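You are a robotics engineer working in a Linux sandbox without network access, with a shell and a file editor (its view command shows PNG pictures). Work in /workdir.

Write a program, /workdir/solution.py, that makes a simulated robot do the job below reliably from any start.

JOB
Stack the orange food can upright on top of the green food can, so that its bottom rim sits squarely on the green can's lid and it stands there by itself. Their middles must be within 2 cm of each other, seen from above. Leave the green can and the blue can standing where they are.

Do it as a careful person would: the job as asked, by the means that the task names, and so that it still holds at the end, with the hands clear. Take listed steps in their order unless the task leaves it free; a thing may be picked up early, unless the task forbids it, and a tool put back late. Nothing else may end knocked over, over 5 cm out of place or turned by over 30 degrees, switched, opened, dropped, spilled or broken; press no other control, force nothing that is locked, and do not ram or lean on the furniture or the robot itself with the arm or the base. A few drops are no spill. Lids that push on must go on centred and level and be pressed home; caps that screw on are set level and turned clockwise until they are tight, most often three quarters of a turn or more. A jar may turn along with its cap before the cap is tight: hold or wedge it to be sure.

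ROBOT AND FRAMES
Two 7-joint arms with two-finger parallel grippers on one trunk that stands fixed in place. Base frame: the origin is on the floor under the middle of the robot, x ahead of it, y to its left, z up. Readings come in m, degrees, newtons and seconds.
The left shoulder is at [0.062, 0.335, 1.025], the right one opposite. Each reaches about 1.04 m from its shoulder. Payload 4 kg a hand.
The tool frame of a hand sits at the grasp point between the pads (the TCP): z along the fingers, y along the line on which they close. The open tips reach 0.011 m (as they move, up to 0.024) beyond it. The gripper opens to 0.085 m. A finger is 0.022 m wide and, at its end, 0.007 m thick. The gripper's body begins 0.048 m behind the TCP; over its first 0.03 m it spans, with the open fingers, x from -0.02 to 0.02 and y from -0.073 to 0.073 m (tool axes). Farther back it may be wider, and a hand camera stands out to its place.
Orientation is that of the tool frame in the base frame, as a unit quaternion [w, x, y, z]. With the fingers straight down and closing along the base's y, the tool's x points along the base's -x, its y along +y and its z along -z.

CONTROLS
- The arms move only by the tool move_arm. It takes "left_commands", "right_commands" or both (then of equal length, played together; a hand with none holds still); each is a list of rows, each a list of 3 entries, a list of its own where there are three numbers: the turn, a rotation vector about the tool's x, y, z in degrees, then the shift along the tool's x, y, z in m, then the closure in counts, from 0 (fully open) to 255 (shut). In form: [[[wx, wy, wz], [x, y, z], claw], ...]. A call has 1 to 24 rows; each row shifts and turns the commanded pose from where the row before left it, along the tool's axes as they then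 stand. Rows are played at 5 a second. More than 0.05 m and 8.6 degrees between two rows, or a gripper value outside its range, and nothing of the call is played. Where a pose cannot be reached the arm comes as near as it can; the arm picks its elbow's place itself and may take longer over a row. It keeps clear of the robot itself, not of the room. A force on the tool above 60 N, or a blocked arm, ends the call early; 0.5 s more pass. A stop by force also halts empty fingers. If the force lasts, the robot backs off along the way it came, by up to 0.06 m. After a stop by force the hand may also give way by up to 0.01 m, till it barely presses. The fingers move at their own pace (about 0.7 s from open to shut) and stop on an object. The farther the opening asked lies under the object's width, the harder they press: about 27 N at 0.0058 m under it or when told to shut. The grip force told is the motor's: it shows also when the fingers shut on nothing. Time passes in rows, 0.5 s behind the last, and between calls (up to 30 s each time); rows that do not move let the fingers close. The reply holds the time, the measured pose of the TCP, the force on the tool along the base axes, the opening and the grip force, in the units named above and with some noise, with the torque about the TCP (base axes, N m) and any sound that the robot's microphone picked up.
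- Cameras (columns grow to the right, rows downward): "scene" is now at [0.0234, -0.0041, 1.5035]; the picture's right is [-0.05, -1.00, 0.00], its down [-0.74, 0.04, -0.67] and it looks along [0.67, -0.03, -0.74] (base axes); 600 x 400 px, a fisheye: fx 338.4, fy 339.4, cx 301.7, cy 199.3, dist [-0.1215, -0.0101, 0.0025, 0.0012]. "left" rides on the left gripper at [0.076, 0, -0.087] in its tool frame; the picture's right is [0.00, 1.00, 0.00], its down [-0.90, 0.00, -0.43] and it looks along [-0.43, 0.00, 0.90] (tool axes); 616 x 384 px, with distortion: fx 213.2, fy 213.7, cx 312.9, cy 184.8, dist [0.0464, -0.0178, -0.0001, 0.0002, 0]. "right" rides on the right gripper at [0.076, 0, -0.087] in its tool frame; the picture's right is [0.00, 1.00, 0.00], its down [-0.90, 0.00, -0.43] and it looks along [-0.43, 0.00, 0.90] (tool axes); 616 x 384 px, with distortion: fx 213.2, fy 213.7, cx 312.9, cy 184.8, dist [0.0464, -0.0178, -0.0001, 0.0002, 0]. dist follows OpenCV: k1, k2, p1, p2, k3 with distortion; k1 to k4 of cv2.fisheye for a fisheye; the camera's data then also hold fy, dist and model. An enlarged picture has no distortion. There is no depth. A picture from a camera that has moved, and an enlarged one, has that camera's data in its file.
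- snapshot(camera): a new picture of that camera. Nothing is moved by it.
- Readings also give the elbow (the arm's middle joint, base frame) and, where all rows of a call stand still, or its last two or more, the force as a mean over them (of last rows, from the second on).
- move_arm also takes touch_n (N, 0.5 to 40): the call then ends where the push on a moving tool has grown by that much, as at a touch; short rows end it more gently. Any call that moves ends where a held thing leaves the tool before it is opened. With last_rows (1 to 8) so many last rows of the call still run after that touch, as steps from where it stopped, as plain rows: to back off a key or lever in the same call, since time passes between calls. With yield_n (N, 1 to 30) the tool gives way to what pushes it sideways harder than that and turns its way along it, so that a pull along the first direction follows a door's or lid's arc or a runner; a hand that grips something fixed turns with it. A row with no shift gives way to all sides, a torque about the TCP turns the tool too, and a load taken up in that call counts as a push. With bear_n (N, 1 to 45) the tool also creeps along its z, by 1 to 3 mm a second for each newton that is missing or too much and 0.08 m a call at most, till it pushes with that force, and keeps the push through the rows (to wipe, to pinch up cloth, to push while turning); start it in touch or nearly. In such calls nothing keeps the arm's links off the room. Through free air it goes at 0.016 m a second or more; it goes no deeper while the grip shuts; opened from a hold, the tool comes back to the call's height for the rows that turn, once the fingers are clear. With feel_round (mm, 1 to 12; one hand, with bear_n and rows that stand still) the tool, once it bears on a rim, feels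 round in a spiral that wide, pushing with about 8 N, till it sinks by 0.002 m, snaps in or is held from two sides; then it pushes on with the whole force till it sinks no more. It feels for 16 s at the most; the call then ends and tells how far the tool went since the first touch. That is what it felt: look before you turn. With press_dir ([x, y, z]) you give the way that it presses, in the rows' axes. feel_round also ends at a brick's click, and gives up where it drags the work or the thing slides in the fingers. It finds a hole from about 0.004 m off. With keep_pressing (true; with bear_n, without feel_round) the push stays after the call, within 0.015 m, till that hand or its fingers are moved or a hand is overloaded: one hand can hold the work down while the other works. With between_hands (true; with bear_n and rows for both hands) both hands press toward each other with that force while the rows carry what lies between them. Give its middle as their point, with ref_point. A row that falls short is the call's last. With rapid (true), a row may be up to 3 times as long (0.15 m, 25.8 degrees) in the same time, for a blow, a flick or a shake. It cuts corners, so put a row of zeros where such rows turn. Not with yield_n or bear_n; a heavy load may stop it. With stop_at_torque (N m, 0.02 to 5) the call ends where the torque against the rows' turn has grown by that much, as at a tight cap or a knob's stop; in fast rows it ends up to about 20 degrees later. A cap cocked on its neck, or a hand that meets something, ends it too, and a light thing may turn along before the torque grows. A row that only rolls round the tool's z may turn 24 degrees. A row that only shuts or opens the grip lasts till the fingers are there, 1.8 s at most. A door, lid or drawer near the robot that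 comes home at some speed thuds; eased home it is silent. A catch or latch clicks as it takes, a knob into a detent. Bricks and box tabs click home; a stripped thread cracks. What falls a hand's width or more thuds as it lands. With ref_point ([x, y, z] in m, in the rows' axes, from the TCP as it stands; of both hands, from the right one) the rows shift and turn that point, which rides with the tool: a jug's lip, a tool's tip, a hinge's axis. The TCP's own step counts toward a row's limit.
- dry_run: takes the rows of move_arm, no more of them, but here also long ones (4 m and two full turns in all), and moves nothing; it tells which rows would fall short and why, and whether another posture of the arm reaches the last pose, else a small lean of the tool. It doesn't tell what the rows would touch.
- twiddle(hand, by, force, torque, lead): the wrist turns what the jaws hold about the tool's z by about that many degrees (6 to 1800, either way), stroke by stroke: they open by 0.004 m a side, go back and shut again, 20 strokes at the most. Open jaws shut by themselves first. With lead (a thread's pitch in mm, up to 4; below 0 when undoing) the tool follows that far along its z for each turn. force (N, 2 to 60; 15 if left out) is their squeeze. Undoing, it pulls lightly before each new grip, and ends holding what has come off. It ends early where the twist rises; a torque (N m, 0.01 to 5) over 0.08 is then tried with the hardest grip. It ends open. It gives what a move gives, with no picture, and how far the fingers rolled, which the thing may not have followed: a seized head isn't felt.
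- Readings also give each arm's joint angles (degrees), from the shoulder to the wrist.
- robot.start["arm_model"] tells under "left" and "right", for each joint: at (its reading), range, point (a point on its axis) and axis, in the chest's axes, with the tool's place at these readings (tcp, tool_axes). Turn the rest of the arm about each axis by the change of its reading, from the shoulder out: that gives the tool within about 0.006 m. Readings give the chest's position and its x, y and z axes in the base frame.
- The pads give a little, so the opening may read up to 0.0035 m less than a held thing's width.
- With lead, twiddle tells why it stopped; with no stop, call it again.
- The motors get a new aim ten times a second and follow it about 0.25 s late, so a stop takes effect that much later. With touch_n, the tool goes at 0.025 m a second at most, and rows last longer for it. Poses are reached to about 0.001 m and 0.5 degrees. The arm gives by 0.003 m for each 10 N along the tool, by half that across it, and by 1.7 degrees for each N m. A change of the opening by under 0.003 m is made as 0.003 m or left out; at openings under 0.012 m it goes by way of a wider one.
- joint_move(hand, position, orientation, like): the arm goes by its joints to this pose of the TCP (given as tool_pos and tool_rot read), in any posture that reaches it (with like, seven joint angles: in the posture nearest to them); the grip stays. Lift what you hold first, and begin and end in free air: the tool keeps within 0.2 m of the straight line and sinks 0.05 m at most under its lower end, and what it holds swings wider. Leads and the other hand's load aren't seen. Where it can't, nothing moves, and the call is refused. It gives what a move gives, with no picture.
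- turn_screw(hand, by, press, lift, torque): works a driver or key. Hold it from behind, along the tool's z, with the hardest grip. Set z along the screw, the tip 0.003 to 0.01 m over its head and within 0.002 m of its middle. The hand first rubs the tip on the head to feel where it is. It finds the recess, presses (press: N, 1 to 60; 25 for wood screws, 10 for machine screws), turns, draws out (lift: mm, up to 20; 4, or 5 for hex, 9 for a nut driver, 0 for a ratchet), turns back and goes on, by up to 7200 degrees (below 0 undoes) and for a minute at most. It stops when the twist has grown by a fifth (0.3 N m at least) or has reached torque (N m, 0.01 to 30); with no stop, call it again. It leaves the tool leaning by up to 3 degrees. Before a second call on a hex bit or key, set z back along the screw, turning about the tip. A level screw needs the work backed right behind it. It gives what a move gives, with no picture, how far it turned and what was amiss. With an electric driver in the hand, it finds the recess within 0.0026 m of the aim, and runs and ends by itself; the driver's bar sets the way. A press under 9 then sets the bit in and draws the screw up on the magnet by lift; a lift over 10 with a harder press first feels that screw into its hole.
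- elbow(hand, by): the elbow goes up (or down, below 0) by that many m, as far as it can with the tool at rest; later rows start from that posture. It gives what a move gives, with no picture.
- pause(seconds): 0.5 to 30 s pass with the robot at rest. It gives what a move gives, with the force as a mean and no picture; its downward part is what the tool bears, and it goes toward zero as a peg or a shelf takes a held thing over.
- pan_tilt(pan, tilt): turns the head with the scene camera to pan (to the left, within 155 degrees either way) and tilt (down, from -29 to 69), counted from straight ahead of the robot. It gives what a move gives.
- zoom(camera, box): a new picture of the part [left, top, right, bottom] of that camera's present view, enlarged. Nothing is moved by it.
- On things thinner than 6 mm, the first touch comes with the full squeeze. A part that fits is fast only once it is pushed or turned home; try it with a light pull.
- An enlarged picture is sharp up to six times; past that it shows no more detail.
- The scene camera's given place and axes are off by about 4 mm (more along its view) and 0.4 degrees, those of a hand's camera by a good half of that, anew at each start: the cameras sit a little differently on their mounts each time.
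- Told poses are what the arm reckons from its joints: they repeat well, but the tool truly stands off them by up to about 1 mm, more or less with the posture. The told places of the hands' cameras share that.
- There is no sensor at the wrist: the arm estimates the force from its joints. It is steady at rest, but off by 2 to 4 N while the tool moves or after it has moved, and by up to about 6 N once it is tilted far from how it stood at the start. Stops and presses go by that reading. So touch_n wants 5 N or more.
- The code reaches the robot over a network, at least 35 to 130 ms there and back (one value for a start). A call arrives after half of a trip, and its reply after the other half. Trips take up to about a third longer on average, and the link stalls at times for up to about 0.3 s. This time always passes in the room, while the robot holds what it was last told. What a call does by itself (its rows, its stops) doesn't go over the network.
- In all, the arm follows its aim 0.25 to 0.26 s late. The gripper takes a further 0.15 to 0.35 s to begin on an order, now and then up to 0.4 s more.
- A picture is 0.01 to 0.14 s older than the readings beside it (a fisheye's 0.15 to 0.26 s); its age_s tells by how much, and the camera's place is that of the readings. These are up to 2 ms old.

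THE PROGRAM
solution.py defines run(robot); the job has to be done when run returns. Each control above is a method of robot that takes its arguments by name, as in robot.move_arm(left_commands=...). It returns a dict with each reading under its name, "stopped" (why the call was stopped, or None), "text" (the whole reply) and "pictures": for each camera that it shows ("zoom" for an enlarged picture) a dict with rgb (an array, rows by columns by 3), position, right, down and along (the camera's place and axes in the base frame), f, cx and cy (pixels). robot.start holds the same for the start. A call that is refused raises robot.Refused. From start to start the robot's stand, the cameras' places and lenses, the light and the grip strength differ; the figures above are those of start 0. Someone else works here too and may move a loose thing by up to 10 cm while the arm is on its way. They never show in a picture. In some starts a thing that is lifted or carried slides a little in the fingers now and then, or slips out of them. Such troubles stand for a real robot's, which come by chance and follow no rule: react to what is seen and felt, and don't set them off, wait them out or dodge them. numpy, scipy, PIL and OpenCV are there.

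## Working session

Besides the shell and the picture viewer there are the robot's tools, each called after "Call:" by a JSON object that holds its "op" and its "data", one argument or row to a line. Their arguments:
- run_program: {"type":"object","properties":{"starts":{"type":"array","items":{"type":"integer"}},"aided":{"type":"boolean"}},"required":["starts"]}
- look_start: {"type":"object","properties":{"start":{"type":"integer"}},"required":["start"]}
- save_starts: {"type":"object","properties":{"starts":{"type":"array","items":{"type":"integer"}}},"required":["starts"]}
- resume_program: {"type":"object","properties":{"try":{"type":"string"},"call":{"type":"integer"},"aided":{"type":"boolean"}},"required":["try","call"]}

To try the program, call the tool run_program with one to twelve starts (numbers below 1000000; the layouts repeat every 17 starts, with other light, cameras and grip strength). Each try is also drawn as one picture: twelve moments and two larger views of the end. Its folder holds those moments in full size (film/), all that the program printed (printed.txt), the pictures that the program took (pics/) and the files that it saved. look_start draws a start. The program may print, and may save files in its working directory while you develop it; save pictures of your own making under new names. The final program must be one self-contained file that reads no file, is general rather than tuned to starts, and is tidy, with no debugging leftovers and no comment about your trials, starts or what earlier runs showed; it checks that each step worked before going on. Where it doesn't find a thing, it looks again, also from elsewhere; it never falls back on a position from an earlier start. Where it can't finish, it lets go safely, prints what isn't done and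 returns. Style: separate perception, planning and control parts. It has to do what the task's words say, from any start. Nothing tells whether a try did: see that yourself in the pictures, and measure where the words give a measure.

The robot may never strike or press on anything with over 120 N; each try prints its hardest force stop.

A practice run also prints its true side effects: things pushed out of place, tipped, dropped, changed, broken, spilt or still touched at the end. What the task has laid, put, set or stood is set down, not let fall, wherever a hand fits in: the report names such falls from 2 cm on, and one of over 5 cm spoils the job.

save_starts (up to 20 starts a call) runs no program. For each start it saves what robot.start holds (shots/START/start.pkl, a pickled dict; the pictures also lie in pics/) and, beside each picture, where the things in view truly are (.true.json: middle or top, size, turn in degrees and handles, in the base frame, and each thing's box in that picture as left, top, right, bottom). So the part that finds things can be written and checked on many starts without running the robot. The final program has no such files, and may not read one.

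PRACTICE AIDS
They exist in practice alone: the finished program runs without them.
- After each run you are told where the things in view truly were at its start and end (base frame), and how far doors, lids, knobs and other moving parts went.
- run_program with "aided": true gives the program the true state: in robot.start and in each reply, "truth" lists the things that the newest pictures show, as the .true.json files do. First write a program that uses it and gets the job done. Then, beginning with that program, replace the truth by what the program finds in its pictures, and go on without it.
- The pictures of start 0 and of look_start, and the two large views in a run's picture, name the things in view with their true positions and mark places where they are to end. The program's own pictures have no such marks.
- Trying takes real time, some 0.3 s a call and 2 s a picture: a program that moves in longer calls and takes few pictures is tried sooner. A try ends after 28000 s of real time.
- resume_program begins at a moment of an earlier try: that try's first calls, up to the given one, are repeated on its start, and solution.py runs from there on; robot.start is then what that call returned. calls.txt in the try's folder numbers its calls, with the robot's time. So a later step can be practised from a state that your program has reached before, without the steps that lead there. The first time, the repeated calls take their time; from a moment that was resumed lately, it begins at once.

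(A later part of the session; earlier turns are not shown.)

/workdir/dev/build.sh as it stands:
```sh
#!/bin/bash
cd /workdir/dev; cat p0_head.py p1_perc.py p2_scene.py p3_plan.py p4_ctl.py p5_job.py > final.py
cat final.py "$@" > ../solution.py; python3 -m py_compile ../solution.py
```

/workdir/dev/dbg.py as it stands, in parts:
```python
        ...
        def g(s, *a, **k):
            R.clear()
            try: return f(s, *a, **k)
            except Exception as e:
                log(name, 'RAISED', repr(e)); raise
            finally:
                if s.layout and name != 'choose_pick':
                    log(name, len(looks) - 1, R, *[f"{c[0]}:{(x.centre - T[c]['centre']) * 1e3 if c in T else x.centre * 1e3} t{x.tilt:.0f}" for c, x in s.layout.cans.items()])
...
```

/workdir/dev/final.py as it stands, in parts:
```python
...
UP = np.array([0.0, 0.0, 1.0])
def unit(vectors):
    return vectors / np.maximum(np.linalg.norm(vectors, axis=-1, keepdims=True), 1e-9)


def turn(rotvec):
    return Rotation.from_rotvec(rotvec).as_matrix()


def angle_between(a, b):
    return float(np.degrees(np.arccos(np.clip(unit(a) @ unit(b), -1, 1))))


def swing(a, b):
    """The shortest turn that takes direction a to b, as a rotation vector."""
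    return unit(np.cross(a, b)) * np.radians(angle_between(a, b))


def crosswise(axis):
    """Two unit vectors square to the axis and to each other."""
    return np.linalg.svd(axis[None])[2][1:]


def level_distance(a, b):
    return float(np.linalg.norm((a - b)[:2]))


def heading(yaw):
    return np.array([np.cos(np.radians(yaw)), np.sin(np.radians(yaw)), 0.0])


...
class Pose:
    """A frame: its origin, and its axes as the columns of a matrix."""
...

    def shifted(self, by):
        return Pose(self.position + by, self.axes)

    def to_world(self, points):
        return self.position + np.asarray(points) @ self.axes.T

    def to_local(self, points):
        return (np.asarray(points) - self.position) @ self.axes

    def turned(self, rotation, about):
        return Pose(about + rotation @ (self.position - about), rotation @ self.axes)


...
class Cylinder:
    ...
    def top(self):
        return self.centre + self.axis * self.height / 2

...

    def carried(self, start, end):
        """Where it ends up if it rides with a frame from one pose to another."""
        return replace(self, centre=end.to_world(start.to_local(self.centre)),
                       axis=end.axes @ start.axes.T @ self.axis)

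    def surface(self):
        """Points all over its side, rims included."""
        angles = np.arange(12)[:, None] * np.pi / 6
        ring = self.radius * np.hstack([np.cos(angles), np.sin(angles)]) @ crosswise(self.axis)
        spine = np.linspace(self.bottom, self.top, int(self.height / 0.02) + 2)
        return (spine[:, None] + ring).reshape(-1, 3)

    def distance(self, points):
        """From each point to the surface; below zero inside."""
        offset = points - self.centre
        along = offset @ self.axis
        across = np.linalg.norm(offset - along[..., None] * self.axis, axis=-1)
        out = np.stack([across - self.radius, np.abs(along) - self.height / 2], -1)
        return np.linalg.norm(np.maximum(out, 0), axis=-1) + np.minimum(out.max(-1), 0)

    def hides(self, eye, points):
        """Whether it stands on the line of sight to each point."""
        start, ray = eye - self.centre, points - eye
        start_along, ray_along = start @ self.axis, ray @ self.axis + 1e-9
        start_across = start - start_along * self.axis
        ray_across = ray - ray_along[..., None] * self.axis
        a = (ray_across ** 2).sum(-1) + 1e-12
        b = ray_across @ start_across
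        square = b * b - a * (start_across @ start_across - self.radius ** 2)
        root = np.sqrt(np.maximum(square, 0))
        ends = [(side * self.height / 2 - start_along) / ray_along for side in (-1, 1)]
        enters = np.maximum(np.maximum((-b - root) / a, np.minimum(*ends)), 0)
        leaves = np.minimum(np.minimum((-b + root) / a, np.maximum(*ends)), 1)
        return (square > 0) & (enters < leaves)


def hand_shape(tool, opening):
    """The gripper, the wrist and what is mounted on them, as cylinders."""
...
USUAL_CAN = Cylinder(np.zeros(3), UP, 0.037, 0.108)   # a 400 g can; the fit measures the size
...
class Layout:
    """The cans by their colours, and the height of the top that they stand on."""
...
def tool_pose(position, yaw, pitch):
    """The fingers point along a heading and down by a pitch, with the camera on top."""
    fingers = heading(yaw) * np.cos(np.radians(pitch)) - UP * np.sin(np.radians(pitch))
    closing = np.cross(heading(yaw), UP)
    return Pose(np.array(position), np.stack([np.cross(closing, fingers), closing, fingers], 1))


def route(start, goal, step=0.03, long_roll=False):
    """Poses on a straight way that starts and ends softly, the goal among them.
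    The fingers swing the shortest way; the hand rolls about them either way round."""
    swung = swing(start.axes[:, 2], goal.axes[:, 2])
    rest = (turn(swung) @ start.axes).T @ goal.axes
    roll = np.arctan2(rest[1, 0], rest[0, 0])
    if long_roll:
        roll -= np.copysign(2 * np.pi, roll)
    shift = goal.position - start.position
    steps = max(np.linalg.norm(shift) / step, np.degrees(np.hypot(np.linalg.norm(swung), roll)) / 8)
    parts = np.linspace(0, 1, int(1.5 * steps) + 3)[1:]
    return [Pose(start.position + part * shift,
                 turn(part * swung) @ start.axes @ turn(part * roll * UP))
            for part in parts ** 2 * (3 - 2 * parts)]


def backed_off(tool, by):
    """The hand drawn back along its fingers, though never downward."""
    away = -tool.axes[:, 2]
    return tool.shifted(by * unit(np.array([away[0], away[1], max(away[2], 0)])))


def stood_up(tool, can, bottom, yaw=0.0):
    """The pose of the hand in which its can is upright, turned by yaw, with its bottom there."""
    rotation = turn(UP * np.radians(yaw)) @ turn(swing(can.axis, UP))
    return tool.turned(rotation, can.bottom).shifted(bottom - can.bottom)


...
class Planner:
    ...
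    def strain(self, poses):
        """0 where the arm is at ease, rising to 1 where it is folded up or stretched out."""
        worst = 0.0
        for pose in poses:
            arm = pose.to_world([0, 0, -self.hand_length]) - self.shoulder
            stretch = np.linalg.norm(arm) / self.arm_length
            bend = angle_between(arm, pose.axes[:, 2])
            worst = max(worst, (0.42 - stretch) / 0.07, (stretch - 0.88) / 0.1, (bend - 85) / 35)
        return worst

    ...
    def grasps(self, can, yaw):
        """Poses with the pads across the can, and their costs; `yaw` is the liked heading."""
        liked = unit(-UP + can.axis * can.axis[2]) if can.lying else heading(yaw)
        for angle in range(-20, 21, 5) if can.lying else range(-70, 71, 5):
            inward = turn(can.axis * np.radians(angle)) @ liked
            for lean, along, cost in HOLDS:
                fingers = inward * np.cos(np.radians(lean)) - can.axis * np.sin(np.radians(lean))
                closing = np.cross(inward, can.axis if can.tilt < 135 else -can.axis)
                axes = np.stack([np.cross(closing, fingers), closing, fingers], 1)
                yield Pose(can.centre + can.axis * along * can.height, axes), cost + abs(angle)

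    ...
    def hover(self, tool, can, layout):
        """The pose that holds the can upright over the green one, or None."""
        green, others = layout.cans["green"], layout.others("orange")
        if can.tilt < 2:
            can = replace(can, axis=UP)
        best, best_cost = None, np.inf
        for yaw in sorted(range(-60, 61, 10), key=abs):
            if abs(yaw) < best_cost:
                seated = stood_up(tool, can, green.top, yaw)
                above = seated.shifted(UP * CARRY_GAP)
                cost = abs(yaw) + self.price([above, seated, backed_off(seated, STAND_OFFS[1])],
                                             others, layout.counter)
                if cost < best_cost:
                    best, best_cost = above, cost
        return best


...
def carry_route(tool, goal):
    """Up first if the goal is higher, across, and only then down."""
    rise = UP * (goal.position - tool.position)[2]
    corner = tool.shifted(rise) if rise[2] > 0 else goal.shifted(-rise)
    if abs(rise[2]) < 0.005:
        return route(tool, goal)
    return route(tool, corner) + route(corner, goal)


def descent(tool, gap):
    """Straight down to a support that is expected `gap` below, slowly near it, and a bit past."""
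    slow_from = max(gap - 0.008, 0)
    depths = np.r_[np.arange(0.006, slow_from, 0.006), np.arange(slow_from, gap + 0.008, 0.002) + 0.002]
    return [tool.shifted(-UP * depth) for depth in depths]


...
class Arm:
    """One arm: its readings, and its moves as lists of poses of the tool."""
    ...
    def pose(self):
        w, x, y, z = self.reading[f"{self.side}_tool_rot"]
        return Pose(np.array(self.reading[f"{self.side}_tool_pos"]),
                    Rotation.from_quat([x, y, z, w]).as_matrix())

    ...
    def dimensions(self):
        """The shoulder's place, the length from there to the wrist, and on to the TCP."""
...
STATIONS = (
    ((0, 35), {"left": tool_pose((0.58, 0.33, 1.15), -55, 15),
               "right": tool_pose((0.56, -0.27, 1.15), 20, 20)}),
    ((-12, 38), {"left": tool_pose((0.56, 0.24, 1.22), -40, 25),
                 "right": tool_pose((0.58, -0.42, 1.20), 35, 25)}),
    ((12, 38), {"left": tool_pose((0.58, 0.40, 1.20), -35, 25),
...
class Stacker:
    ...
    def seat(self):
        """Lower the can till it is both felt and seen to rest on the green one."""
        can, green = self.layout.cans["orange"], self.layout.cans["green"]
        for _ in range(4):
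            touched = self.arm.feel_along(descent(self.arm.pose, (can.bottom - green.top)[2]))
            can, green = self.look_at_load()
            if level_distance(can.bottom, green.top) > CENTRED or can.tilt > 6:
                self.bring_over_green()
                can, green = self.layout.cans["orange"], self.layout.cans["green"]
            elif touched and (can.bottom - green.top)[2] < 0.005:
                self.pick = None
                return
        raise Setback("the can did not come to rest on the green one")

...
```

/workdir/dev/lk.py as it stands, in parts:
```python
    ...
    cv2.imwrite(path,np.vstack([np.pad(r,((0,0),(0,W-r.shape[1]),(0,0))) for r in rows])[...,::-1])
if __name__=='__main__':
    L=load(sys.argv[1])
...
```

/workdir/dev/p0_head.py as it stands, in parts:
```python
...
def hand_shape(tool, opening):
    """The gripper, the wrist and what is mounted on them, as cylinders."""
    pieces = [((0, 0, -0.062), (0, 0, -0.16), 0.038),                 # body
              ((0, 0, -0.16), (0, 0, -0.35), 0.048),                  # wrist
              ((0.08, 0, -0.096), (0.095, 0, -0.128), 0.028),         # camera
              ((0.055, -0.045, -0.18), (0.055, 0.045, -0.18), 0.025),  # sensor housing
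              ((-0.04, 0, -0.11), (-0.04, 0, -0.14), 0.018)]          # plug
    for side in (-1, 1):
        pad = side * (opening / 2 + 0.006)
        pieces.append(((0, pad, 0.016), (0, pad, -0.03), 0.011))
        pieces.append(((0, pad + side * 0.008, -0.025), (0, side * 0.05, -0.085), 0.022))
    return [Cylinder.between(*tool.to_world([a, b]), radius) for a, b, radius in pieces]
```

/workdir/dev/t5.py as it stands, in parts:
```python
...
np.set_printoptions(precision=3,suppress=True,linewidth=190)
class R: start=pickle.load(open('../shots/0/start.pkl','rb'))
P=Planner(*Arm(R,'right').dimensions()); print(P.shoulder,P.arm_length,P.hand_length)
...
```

```bash
cd /workdir/dev; cp -r /workdir/dev /workdir/dev_v1; python3 - <<'E'
s=open('p0_head.py').read()
s=s.replace('''    return unit(np.cross(a, b)) * np.radians(angle_between(a, b))
''','''    axis = np.cross(a, b)
    if np.linalg.norm(axis) < 1e-6:
        axis = crosswise(a)[0]
    return unit(axis) * np.radians(angle_between(a, b))
''')
s=s.replace('''def swing(a, b):
    """The shortest turn that takes direction a to b, as a rotation vector."""
    axis = np.cross(a, b)
    if np.linalg.norm(axis) < 1e-6:
        axis = crosswise(a)[0]
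    return unit(axis) * np.radians(angle_between(a, b))


def crosswise(axis):
    """Two unit vectors square to the axis and to each other."""
    return np.linalg.svd(axis[None])[2][1:]
''','''def crosswise(axis):
    """Two unit vectors square to the axis and to each other."""
    return np.linalg.svd(axis[None])[2][1:]


def swing(a, b):
    """The shortest turn that takes direction a to b, as a rotation vector."""
    axis = np.cross(a, b)
    if np.linalg.norm(axis) < 1e-6:
        axis = crosswise(a)[0]
    return unit(axis) * np.radians(angle_between(a, b))
''')
s=s.replace('''    def carried(self, start, end):''','''    def shifted(self, by):
        return replace(self, centre=self.centre + by)

    def carried(self, start, end):''')
s=s.replace('''    def hides(self, eye, points):''','''    def gap_to(self, others):
        """The room between it and the nearest of the others."""
        return min([other.distance(self.surface()).min() for other in others], default=1.0)

    def hides(self, eye, points):''')
s=s.replace("angles = np.arange(12)[:, None] * np.pi / 6","angles = np.arange(16)[:, None] * np.pi / 8")
open('p0_head.py','w').write(s)
E
cat > p3_plan.py <<'E'
# ================================================================== planning

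OPEN_WIDTH = 0.085
CARRY_GAP = 0.028                   # under the carried can, over the tops of the others
SKIM = 0.008                        # under a can that is only moved aside
STAND_OFFS = (0.15, 0.10, 0.06)     # where the hand stops to look on its way to the can
# How far the hand leans to the lid's side (degrees), where it then holds the can (from
# its middle to the lid, in heights) so that the palm stays clear, and what that costs.
HOLDS = ((15, 0.11, 0), (0, 0.05, 20), (30, 0.24, 40), (-12, -0.05, 60), (-30, -0.24, 90))
END_HOLDS = tuple((side * lean, side * 0.37, lean + 30) for side in (1, -1) for lean in (20, 40, 60))


def tool_pose(position, yaw, pitch):
    """The fingers point along a heading and down by a pitch, with the camera on top."""
    fingers = heading(yaw) * np.cos(np.radians(pitch)) - UP * np.sin(np.radians(pitch))
    closing = np.cross(heading(yaw), UP)
    return Pose(np.array(position), np.stack([np.cross(closing, fingers), closing, fingers], 1))


def route(start, goal, step=0.03, long_roll=False):
    """Poses on a straight way that starts and ends softly, the goal among them.
    The fingers swing the shortest way; the hand rolls about them either way round."""
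    swung = swing(start.axes[:, 2], goal.axes[:, 2])
    rest = (turn(swung) @ start.axes).T @ goal.axes
    roll = np.arctan2(rest[1, 0], rest[0, 0])
    if long_roll:
        roll -= np.copysign(2 * np.pi, roll)
    shift = goal.position - start.position
    degrees = np.degrees(np.hypot(np.linalg.norm(swung), roll))
    parts = np.linspace(0, 1, int(1.5 * max(np.linalg.norm(shift) / step, degrees / 8)) + 3)[1:]
    parts = (parts ** 2 * (3 - 2 * parts))[:, None]
    axes = turn(parts * swung) @ start.axes @ turn(parts * roll * UP)
    return [Pose(*pair) for pair in zip(start.position + parts * shift, axes)]


def carry_route(tool, goal):
    """Up first if the goal is higher, across, and only then down."""
    rise = UP * (goal.position - tool.position)[2]
    corner = tool.shifted(rise) if rise[2] > 0 else goal.shifted(-rise)
    if abs(rise[2]) < 0.005:
        return route(tool, goal)
    return route(tool, corner) + route(corner, goal)


def descent(tool, gap):
    """Straight down to a support that is expected `gap` below, slowly near it, and a bit past."""
    slow_from = max(gap - 0.008, 0)
    depths = np.r_[np.arange(0.006, slow_from, 0.006),
                   np.arange(slow_from, gap + 0.008, 0.002) + 0.002]
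    return [tool.shifted(-UP * depth) for depth in depths]


def stand_offs(can):
    return STAND_OFFS[1:] if can.lying else STAND_OFFS


def backed_off(tool, by):
    """The hand drawn back along its fingers, though never downward."""
    away = -tool.axes[:, 2]
    return tool.shifted(by * unit(np.array([away[0], away[1], max(away[2], 0)])))


def stood_up(tool, can, bottom, yaw=0.0):
    """The pose of the hand in which its can is upright, turned by yaw, with its bottom there."""
    rotation = turn(UP * np.radians(yaw)) @ turn(swing(can.axis, UP))
    return tool.turned(rotation, can.bottom).shifted(bottom - can.bottom)


def parting(can, others):
    """A small step that frees a can from a close neighbour before it is lifted past it."""
    if can.tilt < 45 and can.bottom[2] > others[0].centre[2] or can.gap_to(others) > 0.01:
        return np.zeros(3)
    steps = [0.012 * heading(yaw) for yaw in range(0, 360, 20)]
    return max(steps, key=lambda step: can.shifted(step).gap_to(others)) + UP * SKIM


@dataclass
class Pick:
    """The way of a hand to the orange can, and on with it."""
    side: str
    transit: list       # from where the hand is to the first stand-off
    grasp: Pose
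    onward: list        # till the can is upright at carrying height, or has been moved aside
    cost: float
    aside: bool = False


class Planner:
    """Chooses poses of one hand that are in reach and clear of the cans."""

    def __init__(self, side, shoulder, arm_length, hand_length):
        self.side, self.shoulder = side, shoulder
        self.arm_length, self.hand_length = arm_length, hand_length
        origin = Pose(np.zeros(3), np.eye(3))
        self.hand = np.concatenate([piece.surface() for piece in hand_shape(origin, OPEN_WIDTH)])

    def strain(self, poses):
        """0 where the arm is at ease, rising to 1 where it is folded up or stretched out."""
        fingers = np.array([pose.axes[:, 2] for pose in poses])
        arms = [pose.position for pose in poses] - self.hand_length * fingers - self.shoulder
        stretch = np.linalg.norm(arms, axis=1) / self.arm_length
        bend = np.degrees(np.arccos(np.clip((unit(arms) * fingers).sum(1), -1, 1)))
        return max(0, np.max([(0.42 - stretch) / 0.07, (stretch - 0.88) / 0.1, (bend - 85) / 35]))

    def price(self, poses, obstacles, counter):
        """The cost of strain and narrowness along these poses; infinite if they are not possible."""
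        strain = self.strain(poses)
        if strain > 1:
            return np.inf
        hand = np.concatenate([pose.to_world(self.hand) for pose in poses])
        room = min(can.distance(hand).min() for can in obstacles)
        headroom = hand[:, 2].min() - counter
        if room < 0.004 or headroom < 0.005:
            return np.inf
        return 40 * strain + 3000 * (max(0.025 - room, 0) + max(0.015 - headroom, 0))

    def price_loaded(self, poses, grasp, layout):
        """The same with the orange can in the hand, which may not close in on its neighbours."""
        can, others = layout.cans["orange"], layout.others("orange")
        cost = self.price(poses, others, layout.counter) + len(poses)
        if cost < np.inf:
            load = grasp.to_local(can.surface())
            carried = np.concatenate([pose.to_world(load) for pose in poses])
            room = min(other.distance(carried).min() for other in others)
            if room < min(can.gap_to(others), 0.008) - 0.001:
                return np.inf
        return cost

    def yaw_toward(self, point):
        return np.degrees(np.arctan2(*(point - self.shoulder)[1::-1]))

    def grasps(self, can, yaw, holds):
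        """Poses with the pads across the can, and their costs; `yaw` is the liked heading."""
        liked = unit(-UP + can.axis * can.axis[2]) if can.lying else heading(yaw)
        for angle in range(-20, 21, 10) if can.lying else range(-80, 81, 5):
            inward = turn(can.axis * np.radians(angle)) @ liked
            closing = np.cross(inward, can.axis if can.tilt < 135 else -can.axis)
            for lean, along, cost in holds:
                fingers = inward * np.cos(np.radians(lean)) - can.axis * np.sin(np.radians(lean))
                for flip in (1, -1) if can.lying else (1,):
                    axes = np.stack([np.cross(flip * closing, fingers), flip * closing, fingers], 1)
                    yield (Pose(can.centre + can.axis * along * can.height, axes),
                           cost + abs(angle) + (flip < 0) * 80)

    def approaches(self, tool, layout, holds):
        """The grasps that the hand can get to, each with the ways there and their costs."""
        can, others = layout.cans["orange"], layout.others("orange")
        for grasp, cost in self.grasps(can, self.yaw_toward(layout.cans["green"].centre), holds):
            stops = [backed_off(grasp, by) for by in (*stand_offs(can), 0.03, 0)]
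            cost += self.price(stops, others, layout.counter)
            if cost < np.inf:
                ways = [route(tool, stops[0], long_roll=long_roll) for long_roll in (False, True)]
                priced = [(cost + self.price(way, [can, *others], layout.counter) + len(way), way)
                          for way in ways]
                yield grasp, [entry for entry in priced if entry[0] < np.inf]

    def lifts(self, grasp, layout):
        """Ways from a grasp till the can is upright at carrying height."""
        can, green = layout.cans["orange"], layout.cans["green"]
        step = parting(can, layout.others("orange"))
        start, can = grasp.shifted(step), can.shifted(step)
        freeing = route(grasp, start) if step.any() else []
        bottom = np.array([*can.centre[:2], green.top[2] + CARRY_GAP])
        if can.tilt < 45:
            yield freeing + route(start, start.shifted(UP * (bottom - can.bottom)[2]))
            return
        fingers = stood_up(start, can, bottom).axes[:, 2]
        yaw = self.yaw_toward(bottom) - np.degrees(np.arctan2(fingers[1], fingers[0]))
        for rise in (0.045, 0.13):
            raised = start.shifted(UP * rise)
            for extra in (0, 25, -25):
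                upright = stood_up(start, can, bottom, yaw + extra)
                for long_roll in (False, True):
                    yield freeing + route(start, raised) + route(raised, upright, long_roll=long_roll)

    def picks(self, tool, layout):
        """The possible ways to take the orange can up for stacking."""
        for grasp, transits in self.approaches(tool, layout, HOLDS):
            lifts = [(self.price_loaded(way, grasp, layout), way)
                     for way in (self.lifts(grasp, layout) if transits else ())]
            for cost, way in sorted(lifts, key=lambda entry: entry[0])[:3]:
                can = layout.cans["orange"].carried(grasp, way[-1])
                if cost < np.inf and self.hover(way[-1], can, layout):
                    for transit_cost, transit in transits:
                        yield Pick(self.side, transit, grasp, way, cost + transit_cost)

    def moves_aside(self, tool, layout, home):
        """The possible ways to bring a hemmed-in can nearer to a free place, `home`."""
        can, others = layout.cans["orange"], layout.others("orange")

        def awkwardness(shift):
            moved = can.shifted(shift)
            return 1000 * level_distance(moved.centre, home) + 3000 * max(0.06 - moved.gap_to(others), 0)

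        shifts = [length * heading(yaw) for length in (0.04, 0.08, 0.12) for yaw in range(0, 360, 20)]
        shifts = sorted((shift for shift in shifts if awkwardness(shift) < awkwardness(0) - 30),
                        key=awkwardness)
        for grasp, transits in self.approaches(tool, layout, HOLDS + END_HOLDS):
            for shift in shifts if transits else ():
                way = carry_route(grasp, grasp.shifted(shift + UP * SKIM))
                cost = self.price_loaded(way, grasp, layout) + awkwardness(shift)
                if cost < np.inf:
                    for transit_cost, transit in transits:
                        yield Pick(self.side, transit, grasp, way, cost + transit_cost, aside=True)
                    break

    def hover(self, tool, can, layout):
        """The pose that holds the can upright over the green one, or None."""
        green, others = layout.cans["green"], layout.others("orange")
        if can.tilt < 2:
            can = replace(can, axis=UP)
        best, best_cost = None, np.inf
        for yaw in sorted(range(-60, 61, 10), key=abs):
            if abs(yaw) < best_cost:
                seated = stood_up(tool, can, green.top, yaw)
                above = seated.shifted(UP * CARRY_GAP)
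                cost = abs(yaw) + self.price([above, seated, backed_off(seated, STAND_OFFS[1])],
                                             others, layout.counter)
                if cost < best_cost:
                    best, best_cost = above, cost
        return best


E
./build.sh dbg.py; cat > t7.py <<'E'
import time,pickle,sys
from final import *
np.set_printoptions(precision=3,suppress=True,linewidth=190)
class R: start=pickle.load(open('../shots/0/start.pkl','rb'))
P={s:Planner(s,*Arm(R,s).dimensions()) for s in('right','left')}
C=lambda x,y,z=.984,a=UP: replace(USUAL_CAN,centre=np.array([x,y,z]),axis=a)
def plan(L,home):
    out=[]
    for kind in('picks','aside'):
        for s in P:
            tool=STATIONS[0][1][s]
            p=sorted(P[s].picks(tool,L) if kind=='picks' else P[s].moves_aside(tool,L,home),key=lambda p:p.cost)
            if p: return p[0]
def solve(o,h):
    h=np.array([*h,.984]); g=C(*(h+[.03,.18,0])); b=C(*(h+[.18,.07,0])); s=''
    for i in range(3):
        L=Layout({'green':g,'blue':b,'orange':o},.93); p=plan(L,h)
        if p is None: return s+' NONE'
        z=p.grasp.axes[:,2]
        s+=f" {p.side[0]}{'A' if p.aside else 'P'}(c{p.cost:.0f} y{np.degrees(np.arctan2(z[1],z[0])):.0f} p{angle_between(z,UP)-90:.0f})"
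        if not p.aside: return s
        o=o.shifted((p.onward[-1].position-p.grasp.position)*[1,1,0])
    return s+' LOOP'
if __name__=='__main__':
    rng=np.random.default_rng(int(sys.argv[1]))
    for n in range(int(sys.argv[2])):
        h=[(.75,-.14),(.75,-.09),(.7,-.09)][n%3]; g=C(h[0]+.03,h[1]+.18); b=C(h[0]+.18,h[1]+.07)
        kind=rng.choice(['up','lie','lie','down'],p=[.3,.3,.3,.1]); yaw=rng.uniform(0,360)
        while True:
            c=g.centre[:2]+[0,-.04]+rng.normal(0,.075,2)
            o=C(*c,.967,heading(yaw)) if kind=='lie' else C(*c,a=UP if kind=='up' else -UP)
            if c[0]>.6 and o.gap_to([g,b])>-0.001 and min(g.gap_to([o]),b.gap_to([o]))>-0.001: break
        t=time.time(); r=solve(o,h)
        print(kind,h,np.round(c-g.centre[:2],3),int(yaw) if kind=='lie' else '','gap %.3f'%o.gap_to([g,b]),r,'%.0fs'%(time.time()-t),flush=True)
E
(OMP_NUM_THREADS=1 timeout 550 python3 t7.py 1 40 > a.txt & OMP_NUM_THREADS=1 timeout 550 python3 t7.py 2 40 > b.txt; wait); cat a.txt b.txt | sort
```

```text
down (0.7, -0.09) [-0.018  0.074]  gap 0.003  lP(c176 y-60 p12) 4s
down (0.7, -0.09) [-0.088  0.008]  gap 0.015  rP(c164 y17 p12) 5s
down (0.7, -0.09) [0.173 0.014]  gap 0.053  lP(c160 y-50 p12) 2s
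down (0.75, -0.09) [ 0.06 -0.09]  gap 0.019  rP(c242 y36 p12) 1s
down (0.75, -0.09) [ 0.066 -0.125]  gap 0.012  rP(c115 y31 p12) 4s
down (0.75, -0.09) [-0.008 -0.092]  gap 0.018  rP(c138 y56 p12) 3s
down (0.75, -0.09) [-0.063 -0.064]  gap 0.016  rP(c128 y46 p12) 6s
down (0.75, -0.09) [-0.074  0.049]  gap 0.016  rP(c169 y-9 p12) 3s
down (0.75, -0.09) [0.049 0.144]  gap 0.078  rP(c228 y11 p12) 1s
down (0.75, -0.14) [ 0.043 -0.192]  gap 0.061  rP(c111 y28 p12) 7s
down (0.75, -0.14) [ 0.067 -0.052]  gap 0.012  NONE 1s
down (0.75, -0.14) [-0.013 -0.072]  gap 0.000  rP(c163 y68 p12) 3s
down (0.75, -0.14) [-0.105 -0.008]  gap 0.031  rP(c146 y48 p12) 8s
lie (0.7, -0.09) [ 0.002 -0.147] 22 gap 0.059  rA(c96 y23 p50) rP(c168 y23 p78) 3s
lie (0.7, -0.09) [ 0.041 -0.086] 240 gap 0.003  rP(c191 y44 p59) 1s
lie (0.7, -0.09) [ 0.073 -0.112] 277 gap 0.004  NONE 0s
lie (0.7, -0.09) [ 0.078 -0.146] 122 gap 0.007  NONE 0s
lie (0.7, -0.09) [-0.006 -0.134] 175 gap 0.060  rP(c134 y-4 p60) 1s
lie (0.7, -0.09) [-0.033 -0.093] 2 gap 0.017  rP(c416 y42 p74) 1s
lie (0.7, -0.09) [-0.057 -0.136] 87 gap 0.049  rP(c174 y-2 p80) 1s
lie (0.7, -0.09) [-0.075 -0.017] 265 gap -0.000  rA(c313 y60 p68) rP(c149 y53 p72) 2s
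lie (0.7, -0.09) [-0.075 -0.134] 132 gap 0.072  rP(c151 y-15 p72) 1s
lie (0.7, -0.09) [-0.08   0.029] 271 gap 0.006  lA(c381 y-63 p68) rP(c148 y58 p72) 4s
lie (0.7, -0.09) [-0.084 -0.122] 180 gap 0.053  rP(c143 y0 p75) 2s
lie (0.7, -0.09) [-0.101 -0.084] 146 gap 0.052  rP(c149 y-1 p72) 1s
lie (0.7, -0.09) [-0.117 -0.027] 226 gap 0.017  rP(c132 y47 p60) 2s
lie (0.7, -0.09) [0.097 0.036] 100 gap 0.028  lA(c615 y-73 p29) NONE 0s
lie (0.7, -0.09) [0.137 0.112] 217 gap 0.086  lP(c375 y21 p59) 0s
lie (0.7, -0.09) [0.153 0.009] 279 gap 0.025  NONE 0s
lie (0.75, -0.09) [ 0.012 -0.103] 4 gap 0.029  rA(c172 y5 p50) rP(c230 y44 p74) 2s
lie (0.75, -0.09) [ 0.013 -0.165] 129 gap 0.063  lP(c196 y-34 p59) 0s
lie (0.75, -0.09) [ 0.015 -0.162] 88 gap 0.060  rA(c239 y77 p49) NONE 1s
lie (0.75, -0.09) [ 0.038 -0.089] 278 gap 0.002  NONE 0s
lie (0.75, -0.09) [ 0.057 -0.164] 101 gap 0.028  NONE 0s
lie (0.75, -0.09) [ 0.073 -0.063] 262 gap 0.007  NONE 0s
lie (0.75, -0.09) [-0.057 -0.121] 220 gap 0.034  rP(c126 y41 p60) 1s
lie (0.75, -0.09) [-0.059 -0.059] 152 gap 0.006  rP(c278 y-11 p59) 1s
lie (0.75, -0.09) [-0.071 -0.047] 306 gap 0.011  lA(c328 y-28 p68) rP(c169 y37 p80) 1s
lie (0.75, -0.09) [-0.102 -0.1  ] 211 gap 0.049  rP(c130 y32 p60) 2s
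lie (0.75, -0.09) [-0.114 -0.225] 302 gap 0.158  rP(c169 y89 p72) 2s
lie (0.75, -0.09) [-0.13  -0.153] 249 gap 0.101  rP(c146 y70 p75) 2s
lie (0.75, -0.14) [ 0.02  -0.114] 169 gap 0.034  NONE 0s
lie (0.75, -0.14) [ 0.025 -0.138] 342 gap 0.026  rA(c206 y-6 p49) rP(c183 y21 p74) 2s
lie (0.75, -0.14) [ 0.029 -0.106] 155 gap 0.013  NONE 0s
lie (0.75, -0.14) [ 0.035 -0.118] 151 gap 0.013  NONE 0s
lie (0.75, -0.14) [ 0.041 -0.073] 201 gap 0.010  NONE 0s
lie (0.75, -0.14) [ 0.063 -0.103] 57 gap 0.003  rA(c115 y57 p30) rP(c191 y18 p74) 2s
lie (0.75, -0.14) [ 0.099 -0.017] 127 gap 0.000  NONE 0s
lie (0.75, -0.14) [-0.021 -0.098] 300 gap -0.000  NONE 0s
lie (0.75, -0.14) [-0.045 -0.174] 156 gap 0.103  rP(c139 y10 p72) 2s
lie (0.75, -0.14) [-0.076  0.019] 67 gap 0.004  rA(c383 y67 p50) rP(c175 y-23 p80) 2s
lie (0.75, -0.14) [-0.085 -0.072] 146 gap 0.033  rP(c172 y-17 p59) 1s
lie (0.75, -0.14) [-0.095  0.1  ] 103 gap 0.036  lP(c153 y-44 p72) 2s
lie (0.75, -0.14) [-0.111 -0.048] 8 gap 0.026  rP(c173 y9 p78) 2s
lie (0.75, -0.14) [-0.118 -0.06 ] 108 gap 0.057  rP(c185 y19 p80) 1s
lie (0.75, -0.14) [-0.148 -0.031] 243 gap 0.054  rP(c139 y64 p75) 2s
lie (0.75, -0.14) [0.05  0.108] 249 gap 0.028  NONE 0s
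up (0.7, -0.09) [ 0.012 -0.2  ]  gap 0.092  rP(c17 y32 p15) 2s
up (0.7, -0.09) [ 0.015 -0.124]  gap 0.051  rP(c20 y32 p15) 1s
up (0.7, -0.09) [ 0.064 -0.037]  gap 0.001  lA(c308 y-30 p60) rP(c23 y32 p15) 2s
up (0.7, -0.09) [-0.01  -0.128]  gap 0.054  rP(c25 y37 p15) 1s
up (0.7, -0.09) [-0.022 -0.101]  gap 0.030  rP(c30 y42 p15) 1s
up (0.7, -0.09) [-0.117  0.01 ]  gap 0.044  rP(c60 y52 p15) 2s
up (0.7, -0.09) [0.081 0.014]  gap 0.009  lA(c543 y-0 p60) lP(c52 y-40 p15) 2s
up (0.75, -0.09) [ 0.038 -0.11 ]  gap 0.038  rP(c52 y51 p15) 1s
up (0.75, -0.09) [ 0.049 -0.12 ]  gap 0.028  rP(c22 y31 p15) 1s
up (0.75, -0.09) [ 0.061 -0.123]  gap 0.017  rP(c22 y31 p15) 1s
up (0.75, -0.09) [ 0.083 -0.027]  gap 0.014  NONE 1s
up (0.75, -0.09) [-0.009  0.119]  gap 0.045  rP(c167 y1 p15) 0s
up (0.75, -0.09) [-0.013 -0.093]  gap 0.021  rP(c41 y51 p15) 1s
up (0.75, -0.09) [-0.035  0.173]  gap 0.104  rP(c33 y31 p15) 1s
up (0.75, -0.09) [-0.068 -0.069]  gap 0.023  rP(c31 y41 p15) 1s
up (0.75, -0.14) [ 0.012 -0.11 ]  gap 0.037  rP(c43 y48 p15) 1s
up (0.75, -0.14) [ 0.072 -0.243]  gap 0.081  rP(c20 y28 p15) 1s
up (0.75, -0.14) [-0.021 -0.092]  gap 0.021  rP(c39 y48 p15) 1s
up (0.75, -0.14) [-0.031 -0.223]  gap 0.140  rP(c18 y28 p15) 2s
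up (0.75, -0.14) [-0.038 -0.066]  gap 0.003  rP(c42 y48 p15) 1s
up (0.75, -0.14) [-0.05  -0.079]  gap 0.021  rP(c29 y33 p15) 1s
up (0.75, -0.14) [-0.087  0.023]  gap 0.016  rP(c54 y13 p15) 1s
up (0.75, -0.14) [-0.124 -0.027]  gap 0.053  rP(c45 y53 p15) 2s
```

```bash
cd /workdir/dev; cat > t8.py <<'E'
from t7 import *
print(P['right'].shoulder,P['right'].arm_length,P['right'].hand_length)
for h,d,yaw in (((.75,-.14),(.02,-.114),169),((.75,-.09),(.057,-.164),101),((.75,-.14),(-.021,-.098),300),((.7,-.09),(.078,-.146),122)):
    h=np.array([*h,.984]); g=C(*(h+[.03,.18,0])); b=C(*(h+[.18,.07,0])); o=C(*(g.centre[:2]+d),.967,heading(yaw))
    print(o.centre,yaw)
    for s,p in P.items():
        rows=[]
        for grasp,cost in p.grasps(o,p.yaw_toward(g.centre),HOLDS+END_HOLDS):
            stops=[backed_off(grasp,by) for by in(.1,.06,.03,0)]
            hand=np.concatenate([q.to_world(p.hand) for q in stops])
            st=p.strain(stops); room=min(c.distance(hand).min() for c in(g,b)); head=hand[:,2].min()-.93
            z=grasp.axes[:,2]
            rows.append((max(st-1,0)+max(.004-room,0)*50+max(.005-head,0)*100,cost,round(st,2),round(p.strain([grasp]),2),round(room,3),round(head,3),round(angle_between(z,UP)-90)))
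        print(s,sorted(rows)[:4])
E
python3 t8.py | sed 's/np.float64//g'
```

```text
[ 0.063 -0.335  1.025] 0.7351324191668137 0.3095002100160838
[ 0.8   -0.074  0.967] 169
right [((0.0597284841882895), 180, 0, 0, (0.003), (0.011), 29), ((0.13963394473272858), 90, (1.07), (0.95), (0.003), (0.01), 72), ((0.14360642810764299), 10, (1.07), (0.95), (0.003), (0.01), 72), ((0.15787381883945964), 80, 0, 0, (0.001), (0.009), 49)]
left [((0.0597284841882895), 180, 0, 0, (0.003), (0.011), 29), ((0.15787381883945964), 80, (0.21), (0.21), (0.001), (0.009), 49), ((0.16166852245053706), 160, (0.21), (0.21), (0.001), (0.009), 49), ((0.18156190192689614), 190, 0, 0, (0.008), (0.003), 28)]
[ 0.837 -0.074  0.967] 101
right [((0.6872138058567605), 80, (1.33), (1.3), (0.016), (0.001), 67), ((0.6872138058567605), 160, (1.33), (1.3), (0.016), (0.001), 67), ((0.7420374379805044), 70, (1.35), (1.31), (0.04), (0.001), 62), ((0.7420374379805044), 150, (1.35), (1.31), (0.04), (0.001), 62)]
left [((0.6402855628412998), 140, (1.03), (1.03), (-0.0), (0.001), 54), ((0.7656436516237215), 150, (1.28), (1.28), (0.002), (0.001), 62), ((1.1780372074168795), 100, (1.69), (1.69), (0.002), (0.001), 65), ((1.1839003244260131), 130, (1.58), (1.58), (-0.008), (0.009), 59)]
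[ 0.759 -0.058  0.967] 300
right [((0.33852804604519404), 40, (0.64), (0.54), (0.024), (0.002), 70), ((0.33852804604519404), 120, (0.64), (0.54), (0.024), (0.002), 70), ((0.35927722380524285), 80, (0.5), (0.42), (0.007), (0.001), 67), ((0.35927722380524285), 160, (0.5), (0.42), (0.008), (0.001), 67)]
left [((0.47883035110362115), 80, (1.12), (1.07), (0.007), (0.001), 67), ((0.47883035110362115), 160, (1.12), (1.07), (0.008), (0.001), 67), ((0.6646424918531095), 70, (1.6), (1.43), (0.003), (0.01), 74), ((0.6808392136668218), 150, (1.6), (1.43), (0.002), (0.01), 74)]
[ 0.808 -0.056  0.967] 122
right [((0.3876482012570843), 150, (0.94), (0.91), (0.005), (0.001), 62), ((0.8395056695123635), 140, (1.84), (1.6), (0.004), (0.01), 68), ((0.9255834788595264), 140, (0.96), (0.93), (-0.007), (0.001), 54), ((1.2634810755493935), 20, (0.97), (0.94), (-0.014), (0.001), 65)]
left [((0.10457106969565677), 140, (1.1), (1.1), (0.004), (0.01), 68), ((0.3876482012570843), 150, (0.72), (0.72), (0.005), (0.001), 62), ((0.5651155400147063), 130, (0.66), (0.66), (-0.007), (0.009), 59), ((0.5673681212877522), 120, (1.04), (1.04), (-0.007), (0.018), 60)]
```

```bash
cd /workdir/dev; python3 - <<'E'
s=open('p0_head.py').read()
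s=s.replace('''        pad = side * (opening / 2 + 0.006)
        pieces.append(((0, pad, 0.016), (0, pad, -0.03), 0.011))
        pieces.append(((0, pad + side * 0.008, -0.025), (0, side * 0.05, -0.085), 0.022))
''','''        pad = side * (opening / 2 + 0.003)
        pieces += [((edge, pad, 0.016), (edge, pad, -0.03), 0.007) for edge in (-0.005, 0.005)]
        pieces.append(((0, pad + side * 0.011, -0.025), (0, side * 0.05, -0.085), 0.022))
''')
open('p0_head.py','w').write(s)
s=open('p3_plan.py').read()
a=s.index("    def grasps(self"); b=s.index("            stops = [backed_off(grasp, by)")
s=s[:a]+'''    def grasps(self, can, yaw, firm):
        """Poses with the pads across the can, and their costs; `yaw` is the liked heading.
        Unless they must be firm, grasps at an end or with the fingertips are among them."""
        liked = unit(-UP + can.axis * can.axis[2]) if can.lying else heading(yaw)
        widest = (20 if firm else 30) if can.lying else 80
        for angle in range(-widest, widest + 1, 10 if can.lying else 5):
            inward = turn(can.axis * np.radians(angle)) @ liked
            closing = np.cross(inward, can.axis if can.tilt < 135 else -can.axis)
            short = 0.01 * (angle / 30) ** 2 if can.lying else 0.0      # spares the lower finger
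            for lean, along, cost in HOLDS if firm else HOLDS + END_HOLDS:
                fingers = inward * np.cos(np.radians(lean)) - can.axis * np.sin(np.radians(lean))
                position = can.centre + can.axis * along * can.height - short * inward
                for flip in (1, -1) if can.lying else (1,):
                    axes = np.stack([np.cross(flip * closing, fingers), flip * closing, fingers], 1)
                    yield Pose(position, axes), cost + abs(angle) + (flip < 0) * 80

    def approaches(self, tool, layout, firm):
        """The grasps that the hand can get to, each with the ways there and their costs."""
        can, others = layout.cans["orange"], layout.others("orange")
        for grasp, cost in self.grasps(can, self.yaw_toward(layout.cans["green"].centre), firm):
'''+s[b:]
s=s.replace("self.approaches(tool, layout, HOLDS + END_HOLDS)","self.approaches(tool, layout, firm=False)").replace("self.approaches(tool, layout, HOLDS)","self.approaches(tool, layout, firm=True)")
s=s.replace("if room < 0.004 or headroom < 0.005:","if room < 0.004 or headroom < 0.004:")
open('p3_plan.py','w').write(s)
E
./build.sh dbg.py; (OMP_NUM_THREADS=1 timeout 550 python3 t7.py 1 60 > a.txt & OMP_NUM_THREADS=1 timeout 550 python3 t7.py 2 60 > b.txt; wait); cat a.txt b.txt | wc -l;  cat a.txt b.txt | sort | grep -E "NONE|LOOP|A\("
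```

```text
120
down (0.75, -0.14) [ 0.067 -0.052]  gap 0.012  NONE 1s
down (0.75, -0.14) [0.119 0.005]  gap 0.045  lA(c489 y-22 p40) rP(c197 y38 p12) 3s
lie (0.7, -0.09) [ 0.073 -0.112] 277 gap 0.004  NONE 0s
lie (0.7, -0.09) [ 0.078 -0.146] 122 gap 0.007  rA(c345 y-4 p54) rP(c141 y-6 p65) 3s
lie (0.7, -0.09) [-0.075 -0.017] 265 gap -0.000  rA(c288 y32 p54) rP(c143 y34 p65) 4s
lie (0.7, -0.09) [-0.08   0.029] 271 gap 0.006  lA(c340 y-35 p54) rP(c144 y39 p65) 6s
lie (0.7, -0.09) [0.139 0.024] 65 gap 0.032  lA(c535 y-25 p60) NONE 0s
lie (0.7, -0.09) [0.153 0.009] 279 gap 0.025  lA(c498 y-50 p42) NONE 1s
lie (0.75, -0.09) [ 0.012 -0.103] 4 gap 0.029  rA(c160 y5 p50) rP(c225 y44 p74) 4s
lie (0.75, -0.09) [ 0.015 -0.091] 283 gap 0.001  rA(c165 y41 p57) rP(c150 y51 p65) 1s
lie (0.75, -0.09) [ 0.038 -0.089] 278 gap 0.002  rA(c199 y37 p57) rP(c141 y47 p65) 1s
lie (0.75, -0.09) [ 0.057 -0.164] 101 gap 0.028  rA(c235 y11 p60) rP(c168 y11 p70) 1s
lie (0.75, -0.09) [ 0.073 -0.063] 262 gap 0.007  NONE 0s
lie (0.75, -0.09) [ 0.108 -0.04 ] 201 gap 0.007  NONE 0s
lie (0.75, -0.09) [-0.006 -0.088] 21 gap 0.006  rA(c110 y21 p50) NONE 8s
lie (0.75, -0.09) [-0.071 -0.047] 306 gap 0.011  rA(c270 y1 p54) rP(c155 y37 p70) 2s
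lie (0.75, -0.09) [0.115 0.061] 111 gap 0.055  NONE 0s
lie (0.75, -0.14) [ 0.036 -0.14 ] 96 gap 0.043  rA(c182 y42 p54) rP(c152 y6 p70) 2s
lie (0.75, -0.14) [ 0.041 -0.073] 201 gap 0.010  NONE 0s
lie (0.75, -0.14) [ 0.051 -0.075] 246 gap 0.003  rA(c186 y55 p49) rP(c130 y15 p65) 3s
lie (0.75, -0.14) [ 0.063 -0.103] 57 gap 0.003  rA(c115 y57 p30) rP(c182 y-1 p67) 3s
lie (0.75, -0.14) [ 0.099 -0.017] 127 gap 0.000  NONE 0s
lie (0.75, -0.14) [-0.004 -0.148] 20 gap 0.063  rA(c94 y20 p50) rP(c205 y20 p78) 5s
lie (0.75, -0.14) [-0.076  0.019] 67 gap 0.004  rA(c371 y67 p50) rP(c168 y-23 p80) 4s
lie (0.75, -0.14) [0.05  0.108] 249 gap 0.028  lA(c551 y-43 p58) rP(c177 y39 p54) 1s
up (0.7, -0.09) [ 0.064 -0.037]  gap 0.001  lA(c308 y-30 p60) rP(c23 y32 p15) 3s
up (0.7, -0.09) [0.081 0.014]  gap 0.009  lA(c543 y-0 p60) lP(c52 y-40 p15) 2s
up (0.75, -0.09) [ 0.083 -0.027]  gap 0.014  NONE 1s
```

```bash
cd /workdir/dev; python3 - <<'E'
s=open('p3_plan.py').read()
a=s.index("    def moves_aside("); b=s.index("    def hover(")
s=s[:a]+'''    def moves_aside(self, tool, layout, home):
        """The possible ways to bring a can that is hard to take nearer to a free place,
        `home`, and, if it lies, with its lid more toward the arm."""
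        can, others = layout.cans["orange"], layout.others("orange")

        def awkwardness(placed):
            return (1000 * level_distance(placed.centre, home)
                    + 3000 * max(0.06 - placed.gap_to(others), 0)
                    + can.lying * angle_between(placed.axis, self.shoulder - placed.centre))

        shifts = [np.zeros(3)] + [length * heading(yaw) for length in (0.04, 0.08, 0.12)
                                  for yaw in range(0, 360, 30)]
        turns = [turn(UP * np.radians(yaw)) for yaw in ((0, -50, 50) if can.lying else (0,))]
        moves = [(awkwardness(replace(can, centre=can.centre + shift, axis=rotation @ can.axis)),
                  shift, rotation) for shift in shifts for rotation in turns]
        moves = sorted((move for move in moves if move[0] < moves[0][0] - 30), key=lambda move: move[0])
        for grasp, transits in self.approaches(tool, layout, firm=False):
            for left, shift, rotation in moves if transits else ():
                way = carry_route(grasp, grasp.turned(rotation, can.centre).shifted(shift + UP * SKIM))
                cost = self.price_loaded(way, grasp, layout) + left
                if cost < np.inf:
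                    for transit_cost, transit in transits:
                        yield Pick(self.side, transit, grasp, way, cost + transit_cost, aside=True)
                    break

'''+s[b:]
open('p3_plan.py','w').write(s)
s=open('t7.py').read()
s=s.replace("o=o.shifted((p.onward[-1].position-p.grasp.position)*[1,1,0])","o=o.carried(p.grasp,p.onward[-1]).shifted(-UP*SKIM)").replace("range(3):","range(4):")
open('t7.py','w').write(s)
E
./build.sh dbg.py; (OMP_NUM_THREADS=1 timeout 550 python3 t7.py 1 60 > a.txt & OMP_NUM_THREADS=1 timeout 550 python3 t7.py 2 60 > b.txt; wait); cat a.txt b.txt | wc -l;  cat a.txt b.txt | sort | grep -E "NONE|LOOP|A\("
```

```text
120
down (0.75, -0.14) [ 0.067 -0.052]  gap 0.012  NONE 1s
down (0.75, -0.14) [0.119 0.005]  gap 0.045  lA(c489 y-22 p40) rP(c197 y38 p12) 2s
lie (0.7, -0.09) [ 0.073 -0.112] 277 gap 0.004  NONE 0s
lie (0.7, -0.09) [ 0.078 -0.146] 122 gap 0.007  rA(c393 y-4 p54) rP(c138 y-8 p75) 3s
lie (0.7, -0.09) [-0.075 -0.017] 265 gap -0.000  rA(c350 y60 p68) rP(c146 y36 p60) 4s
lie (0.7, -0.09) [-0.08   0.029] 271 gap 0.006  lA(c476 y-46 p62) rP(c144 y39 p65) 6s
lie (0.7, -0.09) [0.139 0.024] 65 gap 0.032  lA(c632 y-25 p60) lP(c147 y-13 p65) 1s
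lie (0.7, -0.09) [0.153 0.009] 279 gap 0.025  lA(c611 y-50 p42) NONE 1s
lie (0.75, -0.09) [ 0.012 -0.103] 4 gap 0.029  rA(c296 y16 p49) rP(c182 y45 p70) 3s
lie (0.75, -0.09) [ 0.015 -0.091] 283 gap 0.001  rA(c203 y41 p57) rP(c134 y53 p60) 2s
lie (0.75, -0.09) [ 0.038 -0.089] 278 gap 0.002  rA(c232 y37 p57) rP(c134 y49 p60) 2s
lie (0.75, -0.09) [ 0.057 -0.164] 101 gap 0.028  rA(c292 y11 p60) rP(c132 y23 p65) 2s
lie (0.75, -0.09) [ 0.073 -0.063] 262 gap 0.007  NONE 0s
lie (0.75, -0.09) [ 0.108 -0.04 ] 201 gap 0.007  NONE 0s
lie (0.75, -0.09) [-0.006 -0.088] 21 gap 0.006  rA(c262 y21 p50) rP(c196 y13 p67) 5s
lie (0.75, -0.09) [-0.071 -0.047] 306 gap 0.011  rA(c398 y1 p54) rP(c135 y25 p65) 3s
lie (0.75, -0.09) [0.115 0.061] 111 gap 0.055  NONE 1s
lie (0.75, -0.14) [ 0.036 -0.14 ] 96 gap 0.043  rA(c256 y29 p58) rP(c133 y18 p65) 3s
lie (0.75, -0.14) [ 0.041 -0.073] 201 gap 0.010  NONE 0s
lie (0.75, -0.14) [ 0.051 -0.075] 246 gap 0.003  rA(c188 y26 p49) rP(c125 y17 p60) 4s
lie (0.75, -0.14) [ 0.063 -0.103] 57 gap 0.003  rA(c274 y57 p30) rP(c180 y18 p74) 3s
lie (0.75, -0.14) [ 0.099 -0.017] 127 gap 0.000  NONE 0s
lie (0.75, -0.14) [-0.004 -0.148] 20 gap 0.063  rA(c235 y20 p50) rP(c179 y12 p67) 5s
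lie (0.75, -0.14) [-0.076  0.019] 67 gap 0.004  rA(c478 y13 p54) rP(c153 y-11 p65) 4s
lie (0.75, -0.14) [0.05  0.108] 249 gap 0.028  lA(c583 y-43 p58) rP(c149 y36 p59) 2s
up (0.7, -0.09) [ 0.064 -0.037]  gap 0.001  lA(c308 y-30 p60) rP(c23 y32 p15) 3s
up (0.7, -0.09) [0.081 0.014]  gap 0.009  lA(c539 y-0 p60) lP(c231 y-65 p15) 1s
up (0.75, -0.09) [ 0.083 -0.027]  gap 0.014  NONE 1s
```

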